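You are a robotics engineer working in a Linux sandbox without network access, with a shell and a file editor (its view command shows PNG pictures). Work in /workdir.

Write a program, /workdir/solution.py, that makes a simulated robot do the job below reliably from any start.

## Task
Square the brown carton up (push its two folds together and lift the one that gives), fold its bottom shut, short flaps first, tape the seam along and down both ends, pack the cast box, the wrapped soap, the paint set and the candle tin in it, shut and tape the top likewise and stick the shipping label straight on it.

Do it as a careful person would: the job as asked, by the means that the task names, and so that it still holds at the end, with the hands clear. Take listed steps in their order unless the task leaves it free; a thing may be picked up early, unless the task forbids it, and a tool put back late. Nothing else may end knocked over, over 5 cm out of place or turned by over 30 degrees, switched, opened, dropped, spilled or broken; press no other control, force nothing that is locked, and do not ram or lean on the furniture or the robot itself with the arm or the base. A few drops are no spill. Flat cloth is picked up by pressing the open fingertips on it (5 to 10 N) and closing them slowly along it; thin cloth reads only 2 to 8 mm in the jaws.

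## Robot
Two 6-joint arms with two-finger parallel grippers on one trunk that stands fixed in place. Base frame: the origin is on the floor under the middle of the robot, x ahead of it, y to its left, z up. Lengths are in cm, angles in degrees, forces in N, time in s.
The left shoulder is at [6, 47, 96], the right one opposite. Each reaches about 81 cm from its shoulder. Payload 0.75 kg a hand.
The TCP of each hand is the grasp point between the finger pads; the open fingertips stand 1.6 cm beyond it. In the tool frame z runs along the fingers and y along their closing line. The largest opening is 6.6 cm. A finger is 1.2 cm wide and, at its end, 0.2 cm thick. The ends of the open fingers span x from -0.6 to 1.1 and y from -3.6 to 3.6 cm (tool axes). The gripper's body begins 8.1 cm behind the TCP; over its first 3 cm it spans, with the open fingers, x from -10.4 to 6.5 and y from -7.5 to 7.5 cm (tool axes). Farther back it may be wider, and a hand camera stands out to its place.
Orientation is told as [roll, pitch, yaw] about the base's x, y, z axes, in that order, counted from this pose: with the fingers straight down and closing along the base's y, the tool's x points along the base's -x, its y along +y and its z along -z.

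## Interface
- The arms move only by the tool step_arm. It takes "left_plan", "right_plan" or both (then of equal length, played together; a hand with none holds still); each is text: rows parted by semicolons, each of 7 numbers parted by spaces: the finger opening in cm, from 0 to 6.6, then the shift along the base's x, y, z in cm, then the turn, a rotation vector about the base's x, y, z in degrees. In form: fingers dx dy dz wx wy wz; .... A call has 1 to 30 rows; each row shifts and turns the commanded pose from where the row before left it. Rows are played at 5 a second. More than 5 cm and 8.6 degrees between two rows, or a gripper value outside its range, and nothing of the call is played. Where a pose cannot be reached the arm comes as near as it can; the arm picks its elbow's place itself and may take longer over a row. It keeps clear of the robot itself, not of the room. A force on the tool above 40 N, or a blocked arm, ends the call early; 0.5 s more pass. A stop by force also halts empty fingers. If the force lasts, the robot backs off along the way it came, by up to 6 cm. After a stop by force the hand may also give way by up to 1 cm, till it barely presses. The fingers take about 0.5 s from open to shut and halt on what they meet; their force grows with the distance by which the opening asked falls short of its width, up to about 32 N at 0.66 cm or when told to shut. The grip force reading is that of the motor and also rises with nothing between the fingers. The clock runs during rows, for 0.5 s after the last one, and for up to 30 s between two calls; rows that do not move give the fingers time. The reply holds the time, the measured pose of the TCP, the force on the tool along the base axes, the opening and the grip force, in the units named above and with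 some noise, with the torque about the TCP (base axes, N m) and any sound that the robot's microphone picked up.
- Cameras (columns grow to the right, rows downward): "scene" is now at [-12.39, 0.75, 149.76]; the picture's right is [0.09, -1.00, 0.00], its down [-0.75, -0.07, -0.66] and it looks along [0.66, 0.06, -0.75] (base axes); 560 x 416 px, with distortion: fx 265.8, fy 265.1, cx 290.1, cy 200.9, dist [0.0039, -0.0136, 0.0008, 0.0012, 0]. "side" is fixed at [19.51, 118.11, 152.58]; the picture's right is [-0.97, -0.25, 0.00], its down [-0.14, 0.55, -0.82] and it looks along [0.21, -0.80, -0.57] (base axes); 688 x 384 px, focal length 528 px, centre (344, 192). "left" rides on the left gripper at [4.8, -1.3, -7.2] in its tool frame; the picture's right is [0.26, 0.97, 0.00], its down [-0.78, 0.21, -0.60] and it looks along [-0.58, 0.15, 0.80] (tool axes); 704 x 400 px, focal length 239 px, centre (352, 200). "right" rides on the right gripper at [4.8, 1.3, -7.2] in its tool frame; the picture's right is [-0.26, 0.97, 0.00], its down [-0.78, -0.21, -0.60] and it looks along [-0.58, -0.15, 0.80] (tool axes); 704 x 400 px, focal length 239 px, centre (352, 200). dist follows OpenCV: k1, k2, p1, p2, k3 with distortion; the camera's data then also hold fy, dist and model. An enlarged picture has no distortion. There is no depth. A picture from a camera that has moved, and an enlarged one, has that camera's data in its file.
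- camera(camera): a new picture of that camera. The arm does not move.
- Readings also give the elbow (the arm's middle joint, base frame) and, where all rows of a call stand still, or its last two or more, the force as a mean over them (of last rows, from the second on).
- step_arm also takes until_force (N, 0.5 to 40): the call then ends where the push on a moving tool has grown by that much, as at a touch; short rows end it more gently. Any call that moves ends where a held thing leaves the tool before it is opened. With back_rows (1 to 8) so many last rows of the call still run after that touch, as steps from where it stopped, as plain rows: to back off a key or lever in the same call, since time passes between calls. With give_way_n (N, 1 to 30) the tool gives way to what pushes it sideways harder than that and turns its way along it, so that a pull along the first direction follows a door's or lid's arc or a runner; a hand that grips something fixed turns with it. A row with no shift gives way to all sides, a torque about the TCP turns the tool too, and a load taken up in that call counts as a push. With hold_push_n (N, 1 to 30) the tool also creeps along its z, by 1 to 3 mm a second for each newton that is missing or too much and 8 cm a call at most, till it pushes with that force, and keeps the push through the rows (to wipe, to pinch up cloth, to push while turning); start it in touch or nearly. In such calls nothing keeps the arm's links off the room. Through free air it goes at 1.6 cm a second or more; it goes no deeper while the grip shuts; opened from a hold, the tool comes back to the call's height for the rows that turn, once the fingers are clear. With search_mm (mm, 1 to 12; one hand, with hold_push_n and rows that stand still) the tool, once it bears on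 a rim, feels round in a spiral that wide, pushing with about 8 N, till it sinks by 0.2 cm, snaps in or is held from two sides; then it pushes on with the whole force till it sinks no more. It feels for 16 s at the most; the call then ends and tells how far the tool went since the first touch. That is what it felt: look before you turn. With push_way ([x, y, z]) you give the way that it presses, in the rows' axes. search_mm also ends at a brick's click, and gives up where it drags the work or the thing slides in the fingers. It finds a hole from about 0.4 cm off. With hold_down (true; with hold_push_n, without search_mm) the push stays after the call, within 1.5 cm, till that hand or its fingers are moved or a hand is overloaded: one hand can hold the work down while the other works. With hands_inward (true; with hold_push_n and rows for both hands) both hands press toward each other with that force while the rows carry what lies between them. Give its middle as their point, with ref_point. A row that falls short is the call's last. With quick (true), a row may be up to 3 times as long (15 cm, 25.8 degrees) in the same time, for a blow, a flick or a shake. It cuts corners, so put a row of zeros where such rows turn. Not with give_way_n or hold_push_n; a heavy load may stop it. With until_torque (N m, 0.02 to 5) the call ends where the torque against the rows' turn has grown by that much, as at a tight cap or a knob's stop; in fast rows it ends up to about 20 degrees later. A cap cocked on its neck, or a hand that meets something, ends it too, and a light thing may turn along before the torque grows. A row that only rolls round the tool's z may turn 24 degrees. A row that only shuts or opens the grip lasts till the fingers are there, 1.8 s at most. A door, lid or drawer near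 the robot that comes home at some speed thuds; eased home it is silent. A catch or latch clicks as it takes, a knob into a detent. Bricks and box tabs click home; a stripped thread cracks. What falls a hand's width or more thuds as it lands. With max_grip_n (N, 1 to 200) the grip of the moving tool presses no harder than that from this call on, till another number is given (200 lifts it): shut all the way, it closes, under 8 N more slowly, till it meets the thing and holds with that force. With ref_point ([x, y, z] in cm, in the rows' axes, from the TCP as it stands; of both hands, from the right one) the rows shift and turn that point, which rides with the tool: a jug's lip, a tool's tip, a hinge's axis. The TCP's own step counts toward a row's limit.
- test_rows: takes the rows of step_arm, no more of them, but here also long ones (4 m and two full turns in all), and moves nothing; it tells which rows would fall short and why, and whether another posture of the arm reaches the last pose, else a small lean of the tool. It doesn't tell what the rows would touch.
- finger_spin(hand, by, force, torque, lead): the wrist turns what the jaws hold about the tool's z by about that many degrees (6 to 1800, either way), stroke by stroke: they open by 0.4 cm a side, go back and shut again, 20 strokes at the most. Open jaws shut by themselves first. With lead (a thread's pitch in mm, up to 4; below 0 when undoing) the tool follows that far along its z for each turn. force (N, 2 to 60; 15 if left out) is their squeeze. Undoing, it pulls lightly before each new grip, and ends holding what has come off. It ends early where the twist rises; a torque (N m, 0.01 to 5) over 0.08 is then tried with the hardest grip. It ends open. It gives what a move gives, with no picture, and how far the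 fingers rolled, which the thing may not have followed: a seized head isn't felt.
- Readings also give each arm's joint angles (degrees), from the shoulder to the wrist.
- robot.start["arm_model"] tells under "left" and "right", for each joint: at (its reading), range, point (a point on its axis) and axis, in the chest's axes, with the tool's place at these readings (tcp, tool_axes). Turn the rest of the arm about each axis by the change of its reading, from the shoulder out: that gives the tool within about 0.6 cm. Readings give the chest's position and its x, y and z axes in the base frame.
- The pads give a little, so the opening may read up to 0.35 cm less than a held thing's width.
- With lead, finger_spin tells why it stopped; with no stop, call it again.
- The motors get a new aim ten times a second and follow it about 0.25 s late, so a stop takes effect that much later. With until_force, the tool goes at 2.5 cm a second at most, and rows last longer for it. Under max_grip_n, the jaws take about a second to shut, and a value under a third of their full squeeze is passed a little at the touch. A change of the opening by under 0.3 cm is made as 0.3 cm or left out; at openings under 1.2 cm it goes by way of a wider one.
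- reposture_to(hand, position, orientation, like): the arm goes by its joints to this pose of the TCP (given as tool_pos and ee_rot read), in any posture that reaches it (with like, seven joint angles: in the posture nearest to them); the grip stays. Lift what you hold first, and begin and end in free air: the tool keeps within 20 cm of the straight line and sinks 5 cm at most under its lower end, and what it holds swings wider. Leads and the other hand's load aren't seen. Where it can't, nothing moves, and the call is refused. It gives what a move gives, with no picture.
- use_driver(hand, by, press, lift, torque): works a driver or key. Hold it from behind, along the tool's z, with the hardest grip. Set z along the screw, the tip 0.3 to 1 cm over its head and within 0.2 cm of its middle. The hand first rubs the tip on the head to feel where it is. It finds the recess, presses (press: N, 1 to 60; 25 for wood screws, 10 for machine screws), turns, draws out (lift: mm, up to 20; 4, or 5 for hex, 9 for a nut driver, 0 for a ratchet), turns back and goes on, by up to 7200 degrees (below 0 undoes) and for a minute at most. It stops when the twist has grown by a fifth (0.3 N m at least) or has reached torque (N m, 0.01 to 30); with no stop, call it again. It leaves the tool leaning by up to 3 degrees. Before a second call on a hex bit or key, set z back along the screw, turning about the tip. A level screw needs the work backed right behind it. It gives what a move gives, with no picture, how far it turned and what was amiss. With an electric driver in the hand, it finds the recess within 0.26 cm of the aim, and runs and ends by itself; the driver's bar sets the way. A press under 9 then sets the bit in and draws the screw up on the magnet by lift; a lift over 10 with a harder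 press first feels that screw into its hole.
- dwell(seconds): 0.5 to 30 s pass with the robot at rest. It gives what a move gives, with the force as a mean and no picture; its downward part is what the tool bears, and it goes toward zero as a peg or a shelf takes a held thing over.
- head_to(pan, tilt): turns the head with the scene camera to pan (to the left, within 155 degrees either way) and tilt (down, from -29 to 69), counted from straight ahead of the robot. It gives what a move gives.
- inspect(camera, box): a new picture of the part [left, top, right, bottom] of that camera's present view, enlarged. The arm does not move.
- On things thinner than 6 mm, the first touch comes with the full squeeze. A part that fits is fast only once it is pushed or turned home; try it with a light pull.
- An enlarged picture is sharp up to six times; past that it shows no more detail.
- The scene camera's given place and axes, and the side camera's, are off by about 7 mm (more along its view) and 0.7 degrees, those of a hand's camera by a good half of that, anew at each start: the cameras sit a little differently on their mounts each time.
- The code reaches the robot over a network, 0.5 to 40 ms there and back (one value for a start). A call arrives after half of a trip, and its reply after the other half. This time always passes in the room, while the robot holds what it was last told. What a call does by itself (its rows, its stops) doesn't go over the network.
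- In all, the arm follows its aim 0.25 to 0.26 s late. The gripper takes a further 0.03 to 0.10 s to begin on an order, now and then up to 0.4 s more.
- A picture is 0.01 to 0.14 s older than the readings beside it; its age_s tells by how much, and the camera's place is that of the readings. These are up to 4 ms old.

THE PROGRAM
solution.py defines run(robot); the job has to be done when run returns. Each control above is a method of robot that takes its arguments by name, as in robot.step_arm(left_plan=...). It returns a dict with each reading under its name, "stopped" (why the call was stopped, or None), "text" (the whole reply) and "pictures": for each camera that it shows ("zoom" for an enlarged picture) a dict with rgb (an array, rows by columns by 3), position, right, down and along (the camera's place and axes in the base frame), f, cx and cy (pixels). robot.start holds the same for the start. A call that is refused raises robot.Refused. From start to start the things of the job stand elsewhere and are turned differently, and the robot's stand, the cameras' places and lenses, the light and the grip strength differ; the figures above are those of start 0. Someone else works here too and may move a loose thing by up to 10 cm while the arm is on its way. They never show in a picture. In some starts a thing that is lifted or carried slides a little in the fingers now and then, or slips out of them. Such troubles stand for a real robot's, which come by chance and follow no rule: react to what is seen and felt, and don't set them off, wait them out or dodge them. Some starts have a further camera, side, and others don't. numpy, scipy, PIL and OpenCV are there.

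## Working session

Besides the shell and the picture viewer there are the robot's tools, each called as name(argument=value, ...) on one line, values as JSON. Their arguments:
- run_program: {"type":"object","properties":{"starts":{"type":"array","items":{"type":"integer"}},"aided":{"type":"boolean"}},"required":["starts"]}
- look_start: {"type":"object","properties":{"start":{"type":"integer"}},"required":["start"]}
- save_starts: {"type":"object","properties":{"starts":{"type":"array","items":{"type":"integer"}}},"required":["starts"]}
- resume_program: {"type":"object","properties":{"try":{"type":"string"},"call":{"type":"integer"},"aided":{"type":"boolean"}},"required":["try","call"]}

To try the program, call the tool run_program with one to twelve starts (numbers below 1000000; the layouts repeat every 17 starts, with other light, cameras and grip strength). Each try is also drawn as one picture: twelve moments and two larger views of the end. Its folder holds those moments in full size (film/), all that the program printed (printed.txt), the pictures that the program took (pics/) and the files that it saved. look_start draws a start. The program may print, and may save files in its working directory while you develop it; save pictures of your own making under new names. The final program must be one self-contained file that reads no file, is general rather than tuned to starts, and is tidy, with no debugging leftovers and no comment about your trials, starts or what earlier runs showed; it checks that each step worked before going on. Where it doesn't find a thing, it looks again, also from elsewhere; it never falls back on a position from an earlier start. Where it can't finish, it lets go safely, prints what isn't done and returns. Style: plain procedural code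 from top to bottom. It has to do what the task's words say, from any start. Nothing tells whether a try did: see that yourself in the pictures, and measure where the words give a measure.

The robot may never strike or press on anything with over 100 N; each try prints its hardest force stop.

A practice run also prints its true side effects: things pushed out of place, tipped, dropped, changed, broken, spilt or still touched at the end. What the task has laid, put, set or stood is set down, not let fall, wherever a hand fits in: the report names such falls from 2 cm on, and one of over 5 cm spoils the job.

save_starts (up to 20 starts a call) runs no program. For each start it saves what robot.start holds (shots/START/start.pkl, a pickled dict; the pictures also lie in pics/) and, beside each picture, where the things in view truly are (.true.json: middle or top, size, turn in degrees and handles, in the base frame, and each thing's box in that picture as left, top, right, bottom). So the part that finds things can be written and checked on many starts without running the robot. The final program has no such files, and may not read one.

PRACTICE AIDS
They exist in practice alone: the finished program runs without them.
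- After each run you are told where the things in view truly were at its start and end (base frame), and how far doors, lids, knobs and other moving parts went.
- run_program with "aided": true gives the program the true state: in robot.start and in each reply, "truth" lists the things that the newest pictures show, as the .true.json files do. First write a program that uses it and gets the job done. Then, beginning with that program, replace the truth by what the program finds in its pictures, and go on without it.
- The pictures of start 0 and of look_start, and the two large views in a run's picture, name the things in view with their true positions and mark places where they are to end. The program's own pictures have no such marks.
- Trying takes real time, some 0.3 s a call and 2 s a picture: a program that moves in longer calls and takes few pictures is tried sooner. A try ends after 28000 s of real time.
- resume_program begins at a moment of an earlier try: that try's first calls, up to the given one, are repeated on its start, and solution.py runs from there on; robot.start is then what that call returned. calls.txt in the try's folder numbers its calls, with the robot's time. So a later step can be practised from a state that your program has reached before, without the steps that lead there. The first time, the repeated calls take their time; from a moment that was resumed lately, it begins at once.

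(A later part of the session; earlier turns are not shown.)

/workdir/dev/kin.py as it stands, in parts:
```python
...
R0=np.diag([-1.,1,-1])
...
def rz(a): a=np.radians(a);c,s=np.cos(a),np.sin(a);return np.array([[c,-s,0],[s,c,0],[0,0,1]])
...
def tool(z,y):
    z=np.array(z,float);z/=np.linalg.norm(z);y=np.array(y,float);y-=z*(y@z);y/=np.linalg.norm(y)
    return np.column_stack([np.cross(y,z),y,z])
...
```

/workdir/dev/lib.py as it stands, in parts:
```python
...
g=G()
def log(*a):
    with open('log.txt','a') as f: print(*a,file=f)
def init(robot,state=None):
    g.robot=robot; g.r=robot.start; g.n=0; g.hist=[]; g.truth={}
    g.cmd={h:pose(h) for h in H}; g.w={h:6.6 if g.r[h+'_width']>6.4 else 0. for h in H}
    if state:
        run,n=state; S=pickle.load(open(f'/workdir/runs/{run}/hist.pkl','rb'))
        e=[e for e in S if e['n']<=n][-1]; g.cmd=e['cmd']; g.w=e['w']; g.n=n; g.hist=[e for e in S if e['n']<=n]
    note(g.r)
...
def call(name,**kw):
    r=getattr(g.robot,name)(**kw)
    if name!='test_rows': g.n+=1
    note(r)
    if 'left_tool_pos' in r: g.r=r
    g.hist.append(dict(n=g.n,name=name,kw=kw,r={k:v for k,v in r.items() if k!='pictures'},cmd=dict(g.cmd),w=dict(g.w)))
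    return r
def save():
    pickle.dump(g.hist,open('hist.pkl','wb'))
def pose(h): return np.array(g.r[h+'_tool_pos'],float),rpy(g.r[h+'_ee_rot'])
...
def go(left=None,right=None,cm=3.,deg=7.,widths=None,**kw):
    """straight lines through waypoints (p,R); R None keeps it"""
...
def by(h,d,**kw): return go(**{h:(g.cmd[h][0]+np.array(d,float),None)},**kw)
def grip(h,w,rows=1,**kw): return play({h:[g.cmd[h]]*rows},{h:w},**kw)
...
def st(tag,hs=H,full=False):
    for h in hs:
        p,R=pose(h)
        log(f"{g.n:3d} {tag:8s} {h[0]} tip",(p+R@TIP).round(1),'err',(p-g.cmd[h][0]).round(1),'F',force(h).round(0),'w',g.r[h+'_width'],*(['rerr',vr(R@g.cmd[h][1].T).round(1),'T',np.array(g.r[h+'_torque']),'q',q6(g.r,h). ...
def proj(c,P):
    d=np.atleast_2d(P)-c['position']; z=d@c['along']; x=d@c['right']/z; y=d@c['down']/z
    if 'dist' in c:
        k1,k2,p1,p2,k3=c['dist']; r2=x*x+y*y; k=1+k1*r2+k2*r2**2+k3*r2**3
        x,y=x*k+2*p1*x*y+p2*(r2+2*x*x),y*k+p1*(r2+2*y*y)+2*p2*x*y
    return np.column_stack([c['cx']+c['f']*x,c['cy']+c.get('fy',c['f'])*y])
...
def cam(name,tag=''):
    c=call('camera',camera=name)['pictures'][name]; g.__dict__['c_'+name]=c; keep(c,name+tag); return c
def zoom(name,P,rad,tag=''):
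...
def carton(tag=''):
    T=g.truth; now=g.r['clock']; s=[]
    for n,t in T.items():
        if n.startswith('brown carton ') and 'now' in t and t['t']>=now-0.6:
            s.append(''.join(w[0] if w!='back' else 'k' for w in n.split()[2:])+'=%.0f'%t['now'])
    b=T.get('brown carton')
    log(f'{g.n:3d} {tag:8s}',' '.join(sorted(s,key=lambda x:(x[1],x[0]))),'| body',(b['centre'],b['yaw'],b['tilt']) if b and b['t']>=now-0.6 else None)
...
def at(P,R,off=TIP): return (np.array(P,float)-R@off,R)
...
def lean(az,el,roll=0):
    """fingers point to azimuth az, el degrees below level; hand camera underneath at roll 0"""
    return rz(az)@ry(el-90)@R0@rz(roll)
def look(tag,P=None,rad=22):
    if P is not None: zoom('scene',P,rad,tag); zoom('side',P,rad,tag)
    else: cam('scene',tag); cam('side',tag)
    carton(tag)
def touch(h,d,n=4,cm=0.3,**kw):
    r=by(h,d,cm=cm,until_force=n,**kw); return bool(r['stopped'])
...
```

run_program(starts=[11], aided=true)

```text
start 11: the program ran to its end; ended at 27 s after 20 calls; force stops 0; side effects: order carton right is still touched; order carton back is still touched; picture: runs/012_start11/film.png
truly, at the start (base frame, cm): brown carton middle [36.7, 6.3, 74.2], turned -86.0 degrees; cast box middle [25.5, 25.1, 75.5], turned -113.0 degrees; brown carton inside top [32.5, 6.0, 81.8], turned -86.0 degrees; wrapped soap middle [35.7, 46.4, 75.3], turned -97.0 degrees; paint set middle [23.5, -31.2, 75.6], turned -77.0 degrees; candle tin middle [42.9, 34.3, 75.8], turned 36.0 degrees; shipping label middle [55.2, 29.6, 81.5], turned -72.0 degrees; brown carton back bottom flap middle [29.2, -9.3, 75.1], turned to 0.0 degrees (shut 90.0, open 0.0); brown carton front bottom flap middle [28.1, 5.6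, 74.2], turned to 0.0 degrees (shut 90.0, open 0.0); brown carton left bottom flap middle [28.2, 9.2, 74.8], turned to 0.0 degrees (shut 90.0, open 0.0); brown carton back wall middle [37.8, -8.6, 75.1], turned to 178.0 degrees (shut 90.0, open 0.0); brown carton left wall middle [36.4, 9.8, 74.8], turned to 2.0 degrees (shut 90.0, open 0.0); brown carton right bottom flap middle [29.9, -12.8, 74.4], turned to -0.0 degrees (shut 90.0, open 0.0); brown carton right wall middle [38.1, -12.2, 74.4], turned to 2.0 degrees (shut 90.0, open 0.0); label feeder middle [57.6, 30.4, 77.7], turned -72.0 degrees; brown carton left top flap middle [44.6, 10.5, 74.8], turned to 0.0 degrees (shut 90.0, open 0.0)
truly, at the end (base frame, cm): brown carton middle [36.7, 5.2, 74.2], turned -89.0 degrees; cast box middle [25.5, 25.1, 75.5], turned -113.0 degrees; brown carton inside top [32.5, 5.1, 81.8], turned -89.0 degrees; wrapped soap middle [35.7, 46.4, 75.3], turned -97.0 degrees; paint set middle [23.5, -31.2, 75.6], turned -77.0 degrees; candle tin middle [42.9, 34.3, 75.8], turned 36.0 degrees; shipping label middle [55.2, 29.6, 81.5], turned -72.0 degrees; brown carton left wall middle [36.3, 19.7, 81.0], turned to 115.9 degrees (shut 90.0, open 0.0); brown carton right wall middle [36.8, -2.7, 81.2], turned to 115.9 degrees (shut 90.0, open 0.0); brown carton left top flap middle [44.6, 19.8, 81.0], turned to 0.0 degrees (shut 90.0, open 0.0); brown carton right top flap middle [45.1, -2.5, 81.2], turned to -0.0 degrees (shut 90.0, open 0.0); brown carton left bottom flap middle [28.1, 19.5, 81.0], turned to 0.0 degrees (shut 90.0, open 0.0); brown carton back wall middle [36.5, 11.8, 88.0], turned to 64.1 degrees (shut 90.0, open 0.0); brown carton right bottom flap middle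 [28.6, -2.9, 81.2], turned to -0.0 degrees (shut 90.0, open 0.0); brown carton back top flap middle [45.1, 12.0, 88.0], turned to 0.0 degrees (shut 90.0, open 0.0); brown carton front top flap middle [45.3, 5.4, 74.2], turned to 0.1 degrees (shut 90.0, open 0.0)
truly, parts that move: brown carton back bottom flap turns from 90 (shut) to 0 (open) degrees: 0 at the start, 0 to 0 on the way, 0 at the end; brown carton front bottom flap turns from 90 (shut) to 0 (open) degrees: 0 at the start, 0 to 0 on the way, 0 at the end; brown carton left bottom flap turns from 90 (shut) to 0 (open) degrees: 0 at the start, 0 to 0 on the way, 0 at the end; brown carton back wall turns from 90 (shut) to 0 (open) degrees: 178 at the start, 64.1 to 178 on the way, 64.1 at the end; brown carton left wall turns from 90 (shut) to 0 (open) degrees: 2 at the start, 2 to 115.9 on the way, 115.9 at the end; brown carton right bottom flap turns from 90 (shut) to 0 (open) degrees: -0 at the start, -0 to -0 on the way, -0 at the end; brown carton right wall turns from 90 (shut) to 0 (open) degrees: 2 at the start, 2 to 115.9 on the way, 115.9 at the end; brown carton left top flap turns from 90 (shut) to 0 (open) degrees: 0 at the start, 0 to 0 on the way, 0 at the end
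```

```bash
cd /workdir; ./show 4 480 Z
```

```text
runs/012_start11
  2 a        l tip [36.1 19.6 76.1] err [-0.3  0.3  0.1] F [-5.  1.  3.] w 6.61
  2 a        r tip [ 39.  -21.7  77.3] err [-0.2 -0.1  1.3] F [1. 0. 2.] w 6.61
   ! 3 stopped in row 9 (left hand): the force on the tool changed by as much as was asked; the comman 
  3 dn       l tip [36.2 19.6 74.4] err [0. 0. 0.] F [-2.  2.  4.] w 6.58
   ! 4 stopped in row 13 (right hand): the force on the tool changed by as much as was asked; the comm 
  4 dn       r tip [ 38.8 -21.7  74.5] err [0. 0. 0.] F [-3. -1.  6.] w 6.58
  6 in       l tip [36.6 17.3 74.3] err [0.  0.6 0.3] F [-7. 15. 14.] w 6.61
  6 in       r tip [ 39.4 -19.3  74.4] err [ 0.3 -0.6  0.2] F [-2. -9.  3.] w 6.58
  6          lbf=0 rbf=-0 ftf=0 ktf=0 ltf=0 rtf=-0 kw=178 lw=2 rw=2 | body ([36.8, 6.5, 74.2], -86.0, 0)
  7 arc20    r tip [ 39.5 -19.3  77.3] err [ 0.5 -1.5 -1.6] F [  3. -13.  -4.] w 6.58
  7          lbf=0 rbf=-0 ftf=0 ktf=0 ltf=0 rtf=-0 kw=178 lw=2 rw=2 | body ([36.8, 6.5, 75.1], -86.0, 5)
  8 arc70    r tip [ 39.5 -10.1  88. ] err [ 1.  -0.5  0.9] F [-2. -8.  9.] w 6.54
  8          lbf=0 rbf=-0 ftf=0 ktf=0 ltf=0 rtf=-0 kw=109 lw=71 rw=71 | body ([36.8, 6.0, 74.2], -87.0, 0)
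  9 arc85    r tip [39.  -6.4 88.8] err [ 0.8 -0.3  0.9] F [-2. -6.  8.] w 6.58
  9          lbf=0 rbf=-0 ftf=0 ktf=0 ltf=0 rtf=-0 kw=93 lw=87 rw=87 | body ([36.7, 5.7, 74.2], -87.0, 0)
 10 arc90    l tip [36.7 17.1 74.4] err [0.2 0.3 0.4] F [-2.  6.  6.] w 6.58
 10 arc90    r tip [38.8 -5.1 88.8] err [ 0.7 -0.2  0.9] F [-4. -6.  7.] w 6.58
 10          lbf=0 rbf=-0 ftf=0 ktf=0 ltf=0 rtf=-0 kw=88 lw=92 rw=92 | body ([36.7, 5.6, 74.2], -88.0, 0)
 12          lbf=0 rbf=-0 ftf=0 ktf=0 ltf=0 rtf=-0 kw=88 lw=92 rw=92 | body ([36.7, 5.6, 74.2], -88.0, 0)
 14 arc95    l tip [36.7 17.  74.4] err [0.2 0.3 0.4] F [-2.  5.  5.] w 6.58
 14 arc95    r tip [38.7 -3.8 88.7] err [ 0.7 -0.1  0.8] F [-4. -5.  6.] w 6.58
 14          lbf=0 rbf=-0 ftf=0 ktf=0 ltf=0 rtf=-0 kw=82 lw=98 rw=98 | body ([36.7, 5.4, 74.2], -88.0, 0)
 15 arc100   l tip [36.7 16.9 74.4] err [0.1 0.2 0.4] F [-2.  4.  5.] w 6.61
 15 arc100   r tip [38.5 -2.7 88.5] err [ 0.6 -0.2  0.8] F [-3. -4.  6.] w 6.58
 15          lbf=0 rbf=-0 ftf=0 ktf=0 ltf=0 rtf=-0 kw=77 lw=103 rw=103 | body ([36.7, 5.3, 74.2], -89.0, 0)
 16 arc105   l tip [36.8 17.  74.4] err [0.2 0.2 0.4] F [-3.  7.  7.] w 6.61
 16 arc105   r tip [38.4 -1.7 88.2] err [ 0.6 -0.3  0.7] F [-7. -9.  8.] w 6.61
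 16          lbf=0 rbf=-0 ftf=0 ktf=0 ltf=0 rtf=-0 kw=73 lw=107 rw=107 | body ([36.6, 5.2, 74.2], -89.0, 0)
 17 arc115   l tip [37.2 17.4 74.5] err [0.7 0.7 0.4] F [-2. 14.  8.] w 6.61
 17 arc115   r tip [38.5  0.4 87.3] err [ 0.8 -0.5  0.6] F [ -6. -12.   9.] w 6.61
 17          lbf=0 rbf=-0 ftf=0 ktf=0 ltf=0 rtf=-0 kw=64 lw=116 rw=116 | body ([36.7, 5.2, 74.2], -89.0, 0)
 19          lbf=0 rbf=-0 ftf=0 ktf=0 ltf=0 rtf=-0 kw=64 lw=116 rw=116 | body ([36.7, 5.2, 74.2], -89.0, 0)
20 26.8 s camera
09:51
```

View /workdir/v/a.png

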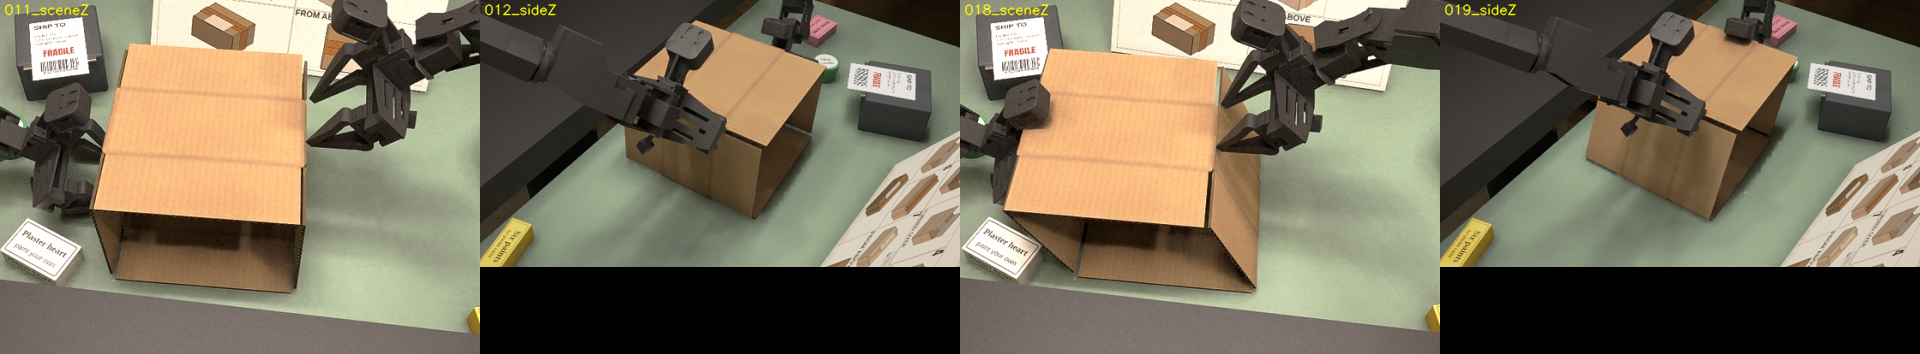

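```bash
cd /workdir; cat > solution.py <<'E'
import sys; sys.path.insert(0,'/workdir/dev')
from lib import *
def run(robot):
    init(robot,('012_start11',20))
    try: main()
    finally: save()
def main():
    RR=g.cmd['right'][1]; X=38.0; C=[36,8,80]
    def arc(t,r): return at([X,-5.7-r*np.cos(np.radians(t)),74.2+r*np.sin(np.radians(t))],RR)
    go(right=arc(115,13.3),cm=0.3); st('p'); carton()
    go(left=[(g.cmd['left'][0]+[0,3,1],None),(g.cmd['left'][0]+[0,10,7],None),(g.cmd['left'][0]+[0,15,20],None)],cm=1); st('loff',['right']); carton()
    for T in (125,135,145,155):
        go(right=[arc(t,13.5) for t in (T-5,T)],cm=0.7); st('arc%d'%T,['right']); carton()
    look('',C); cam('scene')
    for T in (145,135,125,115,105,95,85):
        go(right=[arc(t,15.2) for t in (T+5,T)],cm=0.7); st('arc%d'%T,['right']); carton()
    by('right',[0,-6,2],cm=0.7); carton(); call('dwell',seconds=10); carton()
    look('',C); cam('scene')
E
```

```text
(no output)
```

resume_program(try="012_start11", call=20, aided=true)

```text
start 11: the program ran to its end; ended at 62 s after 22 calls; force stops 0; side effects: none; picture: runs/013_start11/film.png
truly, at the start (base frame, cm): brown carton middle [36.7, 6.3, 74.2], turned -86.0 degrees; cast box middle [25.5, 25.1, 75.5], turned -113.0 degrees; brown carton inside top [32.5, 6.0, 81.8], turned -86.0 degrees; wrapped soap middle [35.7, 46.4, 75.3], turned -97.0 degrees; paint set middle [23.5, -31.2, 75.6], turned -77.0 degrees; candle tin middle [42.9, 34.3, 75.8], turned 36.0 degrees; shipping label middle [55.2, 29.6, 81.5], turned -72.0 degrees; brown carton back bottom flap middle [29.2, -9.3, 75.1], turned to 0.0 degrees (shut 90.0, open 0.0); brown carton front bottom flap middle [28.1, 5.6, 74.2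], turned to 0.0 degrees (shut 90.0, open 0.0); brown carton left bottom flap middle [28.2, 9.2, 74.8], turned to 0.0 degrees (shut 90.0, open 0.0); brown carton back wall middle [37.8, -8.6, 75.1], turned to 178.0 degrees (shut 90.0, open 0.0); brown carton left wall middle [36.4, 9.8, 74.8], turned to 2.0 degrees (shut 90.0, open 0.0); brown carton right bottom flap middle [29.9, -12.8, 74.4], turned to -0.0 degrees (shut 90.0, open 0.0); brown carton right wall middle [38.1, -12.2, 74.4], turned to 2.0 degrees (shut 90.0, open 0.0); label feeder middle [57.6, 30.4, 77.7], turned -72.0 degrees; brown carton left top flap middle [44.6, 10.5, 74.8], turned to 0.0 degrees (shut 90.0, open 0.0)
truly, at the end (base frame, cm): brown carton middle [37.6, 9.4, 74.2], turned -89.0 degrees; cast box middle [25.5, 27.2, 75.5], turned -107.0 degrees; wrapped soap middle [35.7, 46.4, 75.3], turned -97.0 degrees; paint set middle [23.5, -31.2, 75.6], turned -77.0 degrees; candle tin middle [42.9, 34.3, 75.8], turned 36.0 degrees; shipping label middle [55.2, 29.6, 81.5], turned -72.0 degrees; brown carton right wall middle [37.9, -1.7, 81.9], turned to 90.3 degrees (shut 90.0, open 0.0); brown carton right top flap middle [46.1, -1.5, 81.9], turned to 0.0 degrees (shut 90.0, open 0.0); brown carton right bottom flap middle [29.7, -1.9, 81.9], turned to 0.0 degrees (shut 90.0, open 0.0); brown carton left wall middle [37.4, 20.7, 81.9], turned to 90.3 degrees (shut 90.0, open 0.0); brown carton left top flap middle [45.6, 20.8, 81.9], turned to -0.0 degrees (shut 90.0, open 0.0); brown carton left bottom flap middle [29.1, 20.4, 81.9], turned to 1.3 degrees (shut 90.0, open 0.0); brown carton back wall middle [37.6, 9.5, 89.5], turned to 89.7 degrees (shut 90.0, open 0.0); brown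 carton back top flap middle [46.3, 9.7, 89.5], turned to 0.0 degrees (shut 90.0, open 0.0); brown carton back bottom flap middle [29.0, 9.3, 89.6], turned to -0.4 degrees (shut 90.0, open 0.0); label feeder middle [57.6, 30.4, 77.7], turned -72.0 degrees
truly, parts that move: brown carton back bottom flap turns from 90 (shut) to 0 (open) degrees: 0 at the start, -0.4 to 0 on the way, -0.4 at the end; brown carton front bottom flap turns from 90 (shut) to 0 (open) degrees: 0 at the start, 0 to 0.1 on the way, 0.1 at the end; brown carton left bottom flap turns from 90 (shut) to 0 (open) degrees: 0 at the start, 0 to 1.3 on the way, 1.3 at the end; brown carton back wall turns from 90 (shut) to 0 (open) degrees: 178 at the start, 45 to 178 on the way, 89.7 at the end; brown carton left wall turns from 90 (shut) to 0 (open) degrees: 2 at the start, 2 to 135 on the way, 90.3 at the end; brown carton right bottom flap turns from 90 (shut) to 0 (open) degrees: -0 at the start, -0 to -0 on the way, 0 at the end; brown carton right wall turns from 90 (shut) to 0 (open) degrees: 2 at the start, 2 to 135 on the way, 90.3 at the end; brown carton left top flap turns from 90 (shut) to 0 (open) degrees: 0 at the start, 0 to 0 on the way, -0 at the end
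```

```bash
cd /workdir; ./show 4 480 Z
```

```text
runs/013_start11
 21 p        l tip [37.2 17.3 74.5] err [0.7 0.6 0.4] F [-1. 10.  8.] w 6.61
 21 p        r tip [38.5  0.4 87.2] err [0.4 0.5 0.9] F [1. 1. 8.] w 6.61
 21          lbf=0 rbf=-0 ftf=0 ktf=0 ltf=0 rtf=-0 kw=64 lw=116 rw=116 | body ([36.7, 5.2, 74.2], -89.0, 0)
 22 loff     r tip [38.4  0.1 86.5] err [0.4 0.2 0.3] F [ 1. -0.  3.] w 6.61
 22          fbf=0 kbf=0 rbf=-0 ftf=0 ktf=0 rtf=-0 kw=64 lw=116 rw=116 | body ([36.7, 5.2, 74.2], -88.0, 0)
 23 arc125   r tip [38.3  1.7 85.2] err [ 0.3 -0.3 -0.1] F [-4. -6.  2.] w 6.61
 23          fbf=0 kbf=0 rbf=-0 ftf=0 ktf=0 rtf=-0 kw=55 lw=125 rw=125 | body ([36.7, 5.3, 74.2], -88.0, 0)
 24 arc135   r tip [38.3  3.5 83.6] err [ 0.3 -0.3 -0.1] F [-6. -6.  3.] w 6.61
 24          fbf=0 kbf=0 rbf=-0 ftf=0 ktf=0 rtf=-0 kw=46 lw=134 rw=134 | body ([36.7, 5.3, 74.2], -88.0, 0)
 25 arc145   r tip [38.8  5.4 83.5] err [ 0.8 -0.   1.5] F [ -6. -10.  14.] w 6.61
 25          fbf=0 kbf=0 rbf=-0 ftf=0 ktf=0 rtf=0 kw=45 lw=135 rw=135 | body ([37.2, 7.1, 74.2], -88.0, 0)
 26 arc155   r tip [39.2  6.9 83.5] err [1.2 0.3 3.6] F [ -6. -15.  24.] w 6.61
 26          fbf=0 kbf=-0 rbf=-0 ftf=0 ktf=0 rtf=0 kw=45 lw=135 rw=135 | body ([37.6, 8.7, 74.2], -88.0, 0)
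 29          fbf=0 kbf=-0 rbf=-0 ftf=0 ktf=0 rtf=0 kw=45 lw=135 rw=135 | body ([37.6, 8.7, 74.2], -88.0, 0)
 31 arc145   r tip [39.1  7.  83.2] err [1.1 0.2 0.2] F [8. 5. 7.] w 6.58
 31          fbf=0 kbf=-0 rbf=-0 ftf=0 ktf=0 rtf=0 kw=45 lw=135 rw=135 | body ([37.7, 9.0, 74.2], -88.0, 0)
 32 arc135   r tip [38.2  4.9 82.6] err [ 0.2 -0.1 -2.3] F [ 6.  7. -2.] w 6.61
 32          fbf=0 kbf=-0 rbf=0 ftf=0 ktf=0 rtf=0 kw=50 lw=130 rw=130 | body ([37.7, 9.1, 74.2], -88.0, 0)
 33 arc125   r tip [38.2  2.9 84.3] err [ 0.2 -0.1 -2.3] F [ 6.  7. -3.] w 6.61
 33          fbf=0 kbf=-0 rbf=0 ftf=0 ktf=0 rtf=0 kw=65 lw=115 rw=115 | body ([37.6, 9.4, 74.2], -89.0, 0)
 34 arc115   r tip [38.3  0.7 85.9] err [ 0.3  0.  -2. ] F [ 6.  7. -2.] w 6.61
 34          kbf=-0 rbf=0 ftf=0 ktf=0 ltf=-0 rtf=0 kw=77 lw=103 rw=103 | body ([37.6, 9.4, 74.2], -89.0, 0)
 35 arc105   r tip [38.4 -1.8 86.9] err [ 0.4  0.  -1.9] F [ 6.  6. -2.] w 6.61
 35          kbf=-0 lbf=1 rbf=0 ktf=0 ltf=-0 rtf=0 kw=88 lw=92 rw=92 | body ([37.6, 9.4, 74.2], -89.0, 0)
 36 arc95    r tip [38.4 -4.3 87.6] err [ 0.4  0.1 -1.7] F [ 6.  6. -3.] w 6.61
 36          kbf=-0 lbf=1 rbf=0 ktf=0 ltf=-0 rtf=0 kw=90 lw=90 rw=90 | body ([37.6, 9.4, 74.2], -89.0, 0)
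 37 arc85    r tip [38.3 -6.9 87.8] err [ 0.3  0.1 -1.6] F [ 6.  5. -3.] w 6.61
 37          kbf=-0 lbf=1 rbf=0 ktf=0 ltf=-0 rtf=0 kw=90 lw=90 rw=90 | body ([37.6, 9.4, 74.2], -89.0, 0)
 38          kbf=-0 lbf=1 rbf=0 ktf=0 ltf=-0 rtf=0 kw=90 lw=90 rw=90 | body ([37.6, 9.4, 74.2], -89.0, 0)
 39          kbf=-0 lbf=1 rbf=0 ktf=0 ltf=-0 rtf=0 kw=90 lw=90 rw=90 | body ([37.6, 9.4, 74.2], -89.0, 0)
 41          kbf=-0 lbf=1 rbf=0 ktf=0 ltf=-0 rtf=0 kw=90 lw=90 rw=90 | body ([37.6, 9.4, 74.2], -89.0, 0)
42 62.5 s camera
09:54
```

View /workdir/v/a.png

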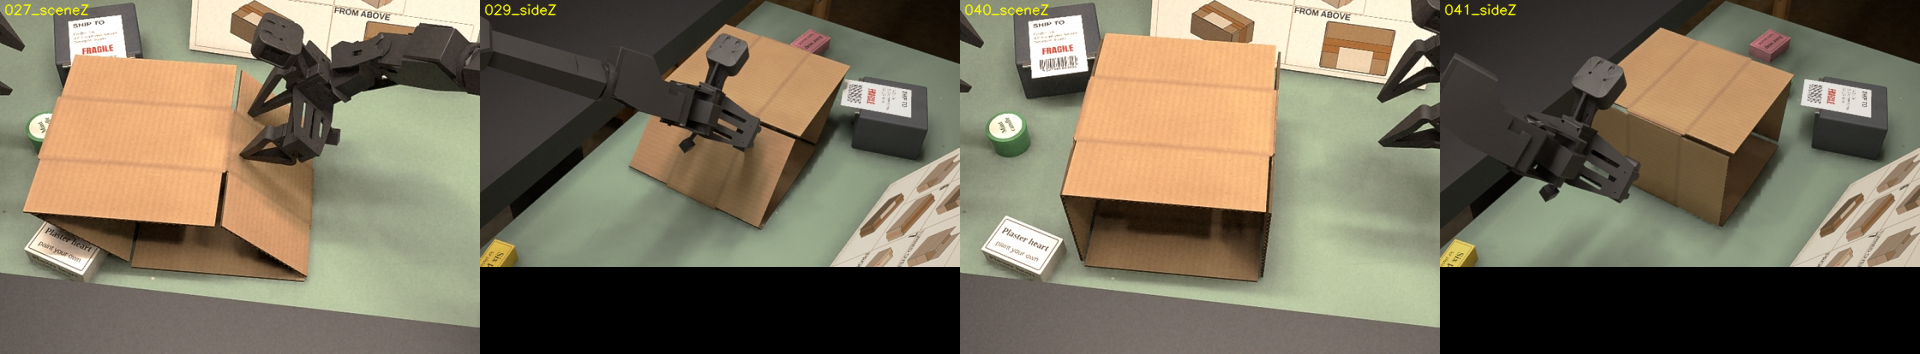

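```bash
cd /workdir
cat >> dev/lib.py <<'E'
def loadpic(b):
    if b.endswith('.png'): b=b[:-4]
    c=pickle.load(open(b+'.pkl','rb')) if os.path.exists(b+'.pkl') else {k:(np.array(v) if isinstance(v,list) else v) for k,v in json.load(open(b+'.json')).items()}
    c['rgb']=cv2.imread(b+'.png')[:,:,::-1].copy(); return c
def ray(c,uv):
    uv=np.atleast_2d(uv).astype(float); xy=(uv-[c['cx'],c['cy']])/[c['f'],c.get('fy',c['f'])]
    if 'dist' in c: xy=cv2.undistortPoints(xy[:,None],np.eye(3),np.array(c['dist'],float))[:,0]
    return xy[:,:1]*c['right']+xy[:,1:]*c['down']+c['along']
def onz(c,uv,z):
    d=ray(c,uv); return c['position']+d*((z-c['position'][2])/d[:,2])[:,None]
E
python3 - <<'E'
import sys; sys.path.insert(0,'dev')
from lib import *
c=loadpic('runs/002_start5/pics/009_zoom'); print({k:v for k,v in c.items() if k!='rgb'})
print(onz(c,[[66,76],[471,76],[523,329],[48,318]],75.2))
c=loadpic('runs/002_start5/pics/007_zoom')
O=np.array([42.9,-44.4,0]); Rg=rz(32)
ims=[]
for z in (79.5,78.6):
    s=25; xs=np.arange(-18*s,18*s)/s; ys=np.arange(9*s,-9*s,-1)/s; X,Y=np.meshgrid(xs,ys)
    P=np.c_[X.ravel(),Y.ravel(),np.full(X.size,z)]@Rg.T+O; uv=proj(c,P).reshape(*X.shape,2).astype(np.float32)
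    im=cv2.remap(c['rgb'][:,:,::-1],uv[...,0],uv[...,1],cv2.INTER_LINEAR)
    for x in range(-16,17,2): cv2.line(im,((x+18)*s,0),((x+18)*s,18*s),(255,255,255) if x%10 else (0,0,0),1); cv2.putText(im,str(x),((x+18)*s+2,12),0,.4,(255,0,0))
    for y in range(-8,9,2): cv2.line(im,(0,(9-y)*s),(36*s,(9-y)*s),(255,255,255) if y else (0,0,0),1); cv2.putText(im,str(y),(2,(9-y)*s-2),0,.4,(255,0,0))
    ims.append(im)
cv2.imwrite('v/a.png',np.vstack(ims))
E
```

```text
{'position': array([-12.93,   0.22, 149.  ]), 'right': array([ 0.03, -1.  ,  0.  ]), 'down': array([-0.81, -0.02, -0.59]), 'along': array([ 0.59,  0.02, -0.81]), 'f': 1055.1, 'cx': 131.1, 'cy': 135.3, 'age_s': 0.013}
[[ 46.74   7.74  75.2 ]
 [ 47.75 -28.66  75.2 ]
 [ 22.97 -28.64  75.2 ]
 [ 22.88   7.59  75.2 ]]
```

View /workdir/v/a.png

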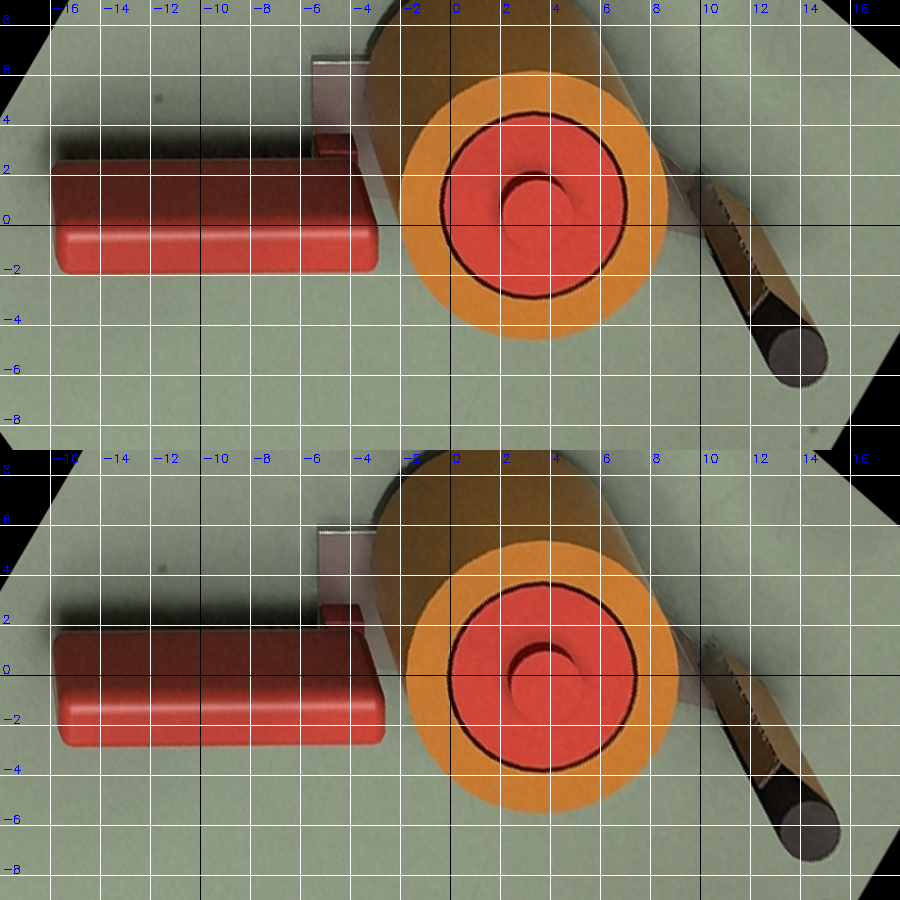

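```bash
cd /workdir
cat >> dev/lib.py <<'E'
def thing(n):
    t=g.truth.get(n); log(f'{g.n:3d}',n,t and (t['centre'],t['yaw'],t['tilt'],t.get('handles'),t['foot_top_z'],'age %.1f'%(g.r['clock']-t['t'])))
def fine(h,P,n=2):
    """bring the measured TCP to P"""
    for _ in range(n):
        e=np.array(P)-pose(h)[0]
        if np.abs(e).max()>0.15: by(h,e)
E
cat > solution.py <<'E'
import sys; sys.path.insert(0,'/workdir/dev')
from lib import *
def run(robot):
    init(robot)
    try: main()
    finally: save()
def main():
    O=np.array([42.9,-44.4,74]); Rg=rz(32); R=Rg@R0
    P=O+Rg@[-6.0,-1.72,0]+[0.7,0,0]
    go(left=([35,45,108],R0),right=(P+[0,0,14],R)); cam('scene'); cam('right')
    go(right=(P+[0,0,5],R)); touch('right',[0,0,-5],14); st('dn',['right'],1)
    by('right',[0,0,0.5]); st('up',['right'],1); cam('right')
    grip('right',0); st('g',['right'],1); log(g.r['right_gripper_force']); cam('scene'); thing('red tape gun')
    by('right',[0,0,10],cm=1); st('lift',['right'],1); thing('red tape gun')
    call('dwell',seconds=3); st('dw',['right'],1); thing('red tape gun'); zoom('side',P+[4,4,10],18); cam('right')
    Ru=tool([1,0,0],[0,-1,0])
    go(right=[([42,-40,100],None),([42,-22,102],Ru)],cm=2,deg=4); st('upr',['right'],1); cam('scene'); thing('red tape gun')
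    zoom('side',[42,-22,92],20); zoom('scene',[42,-22,92],20); cam('right')
E
```

```text
(no output)
```

run_program(starts=[5], aided=true)

```text
start 5: the program ran to its end; ended at 28 s after 19 calls; force stops 0; side effects: order gun is still touched; picture: runs/014_start5/film.png
truly, at the start (base frame, cm): cast box middle [25.5, 17.5, 75.5], turned -88.0 degrees; brown carton inside top [31.3, -2.5, 81.8], turned -90.0 degrees; wrapped soap middle [36.0, 25.9, 75.3], turned 129.0 degrees; paint set middle [24.5, -37.0, 75.6], turned -88.0 degrees; candle tin middle [30.4, 36.7, 75.8], turned 179.0 degrees; shipping label middle [47.5, 23.0, 81.5], turned -90.0 degrees; label feeder middle [50.1, 23.0, 77.7], turned -90.0 degrees; brown carton left wall middle [35.5, 1.0, 74.8], turned to 2.0 degrees (shut 90.0, open 0.0); brown carton back wall middle [35.5, -17.5, 75.1], turned to 178.0 degrees (shut 90.0, open 0.0); brown carton front bottom flap middle [26.9, -2.5, 74.2], turned to 0.0 degrees (shut 90.0, open 0.0); brown carton left bottom flap middle [27.3, 1.0, 74.8], turned to 0.0 degrees (shut 90.0, open 0.0); brown carton back bottom flap middle [26.9, -17.5, 75.1], turned to 0.0 degrees (shut 90.0, open 0.0); brown carton front top flap middle [44.1, -2.5, 74.2], turned to 0.0 degrees (shut 90.0, open 0.0); brown carton left top flap middle [43.7, 1.0, 74.8], turned to 0.0 degrees (shut 90.0, open 0.0); brown carton back top flap middle [44.1, -17.5, 75.1], turned to 0.0 degrees (shut 90.0, open 0.0); brown carton right wall middle [35.5, -21.0, 74.4], turned to 2.0 degrees (shut 90.0, open 0.0)
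truly, at the end (base frame, cm): cast box middle [25.5, 17.5, 75.5], turned -88.0 degrees; brown carton inside top [31.3, -2.5, 81.8], turned -90.0 degrees; wrapped soap middle [36.0, 25.9, 75.3], turned 129.0 degrees; paint set middle [24.5, -37.0, 75.6], turned -88.0 degrees; candle tin middle [30.4, 36.7, 75.8], turned 179.0 degrees; shipping label middle [47.5, 23.0, 81.5], turned -90.0 degrees; red tape gun middle [43.5, -24.3, 94.9], turned 2.0 degrees; brown carton back top flap middle [44.1, -17.5, 75.1], turned to 0.0 degrees (shut 90.0, open 0.0); brown carton right top flap middle [43.7, -21.0, 74.4], turned to -0.0 degrees (shut 90.0, open 0.0); brown carton back wall middle [35.5, -17.5, 75.1], turned to 178.0 degrees (shut 90.0, open 0.0); brown carton right wall middle [35.5, -21.0, 74.4], turned to 2.0 degrees (shut 90.0, open 0.0); brown carton right bottom flap middle [27.3, -21.0, 74.4], turned to -0.0 degrees (shut 90.0, open 0.0); brown carton back bottom flap middle [26.9, -17.5, 75.1], turned to 0.0 degrees (shut 90.0, open 0.0); brown carton front top flap middle [44.1, -2.5, 74.2], turned to 0.0 degrees (shut 90.0, open 0.0); brown carton left top flap middle [43.7, 1.0, 74.8], turned to 0.0 degrees (shut 90.0, open 0.0); brown carton left wall middle [35.5, 1.0, 74.8], turned to 2.0 degrees (shut 90.0, open 0.0)
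truly, parts that move: brown carton left wall turns from 90 (shut) to 0 (open) degrees: 2 at the start, 2 to 2 on the way, 2 at the end; brown carton back wall turns from 90 (shut) to 0 (open) degrees: 178 at the start, 178 to 178 on the way, 178 at the end; brown carton front bottom flap turns from 90 (shut) to 0 (open) degrees: 0 at the start, 0 to 0 on the way, 0 at the end; brown carton left bottom flap turns from 90 (shut) to 0 (open) degrees: 0 at the start, 0 to 0 on the way, 0 at the end; brown carton back bottom flap turns from 90 (shut) to 0 (open) degrees: 0 at the start, 0 to 0 on the way, 0 at the end; brown carton front top flap turns from 90 (shut) to 0 (open) degrees: 0 at the start, 0 to 0 on the way, 0 at the end; brown carton left top flap turns from 90 (shut) to 0 (open) degrees: 0 at the start, 0 to 0 on the way, 0 at the end; brown carton back top flap turns from 90 (shut) to 0 (open) degrees: 0 at the start, 0 to 0 on the way, 0 at the end
```

```bash
cd /workdir; ./show 3 600 '[tZ]'
```

```text
runs/014_start5
   ! 5 stopped in row 17 (right hand): the force on the tool changed by as much as was asked; the comm 
  5 dn       r tip [ 39.4 -49.2  74. ] err [0. 0. 0.] F [-2.  1.  8.] w 6.55 rerr [0. 0. 0.] T [-0.4  -0.18 -0.04] q [ -4.  24. 124.   2.  33. -38.]
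  6 up       r tip [ 39.2 -49.2  74.1] err [-0.2  0.  -0.5] F [ 2.  0. -3.] w 6.61 rerr [0.  0.5 0.5] T [-0.04 -0.2   0.03] q [ -4.  24. 124.   2.  33. -38.]
  8 g        r tip [ 39.1 -49.2  74.1] err [-0.3  0.  -0.5] F [1. 1. 1.] w 2.0 rerr [0.1 0.8 0.8] T [-0.09 -0.03  0.09] q [ -4.  24. 124.   2.  33. -38.]
32.8
  9 red tape gun ([43.2, -44.9, 76.9], 31.0, 0, [[36.0, -51.1, 76.9]], [74.0, 79.8], 'age 0.0')
 10 lift     r tip [ 38.8 -49.2  83.3] err [-0.6  0.  -1.2] F [-1.  1. -8.] w 1.97 rerr [0.3 2.  0.6] T [-0.15 -0.04 -0.03] q [ -4.  10. 121.   2.  52. -38.]
 10 red tape gun ([43.0, -44.7, 83.4], 30.0, 29, [[36.9, -50.3, 88.0]], [73.2, 93.6], 'age 0.0')
 11 dw       r tip [ 38.9 -49.2  83.4] err [-0.4 -0.  -1.1] F [ 0.  0. -7.] w 1.97 rerr [0.2 1.9 0.6] T [-0.16 -0.01 -0.01] q [ -4.  10. 120.   2.  52. -38.]
 11 red tape gun ([43.1, -44.7, 83.5], 30.0, 29, [[37.0, -50.3, 88.1]], [73.2, 93.8], 'age 0.0')
 15 upr      r tip [ 44.  -22.  101.6] err [ 0.4  0.  -0.6] F [ 2.  4. -5.] w 1.97 rerr [-0.6  2.2 -0. ] T [ 0.07 -0.01 -0.17] q [  57.    8.  131. -115.   67.  -37.]
 16 red tape gun ([43.5, -24.3, 94.9], 2.0, 117, [[39.2, -22.8, 103.2]], [79.8, 110.1], 'age 0.0')
19 28.1 s camera
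09:58
```

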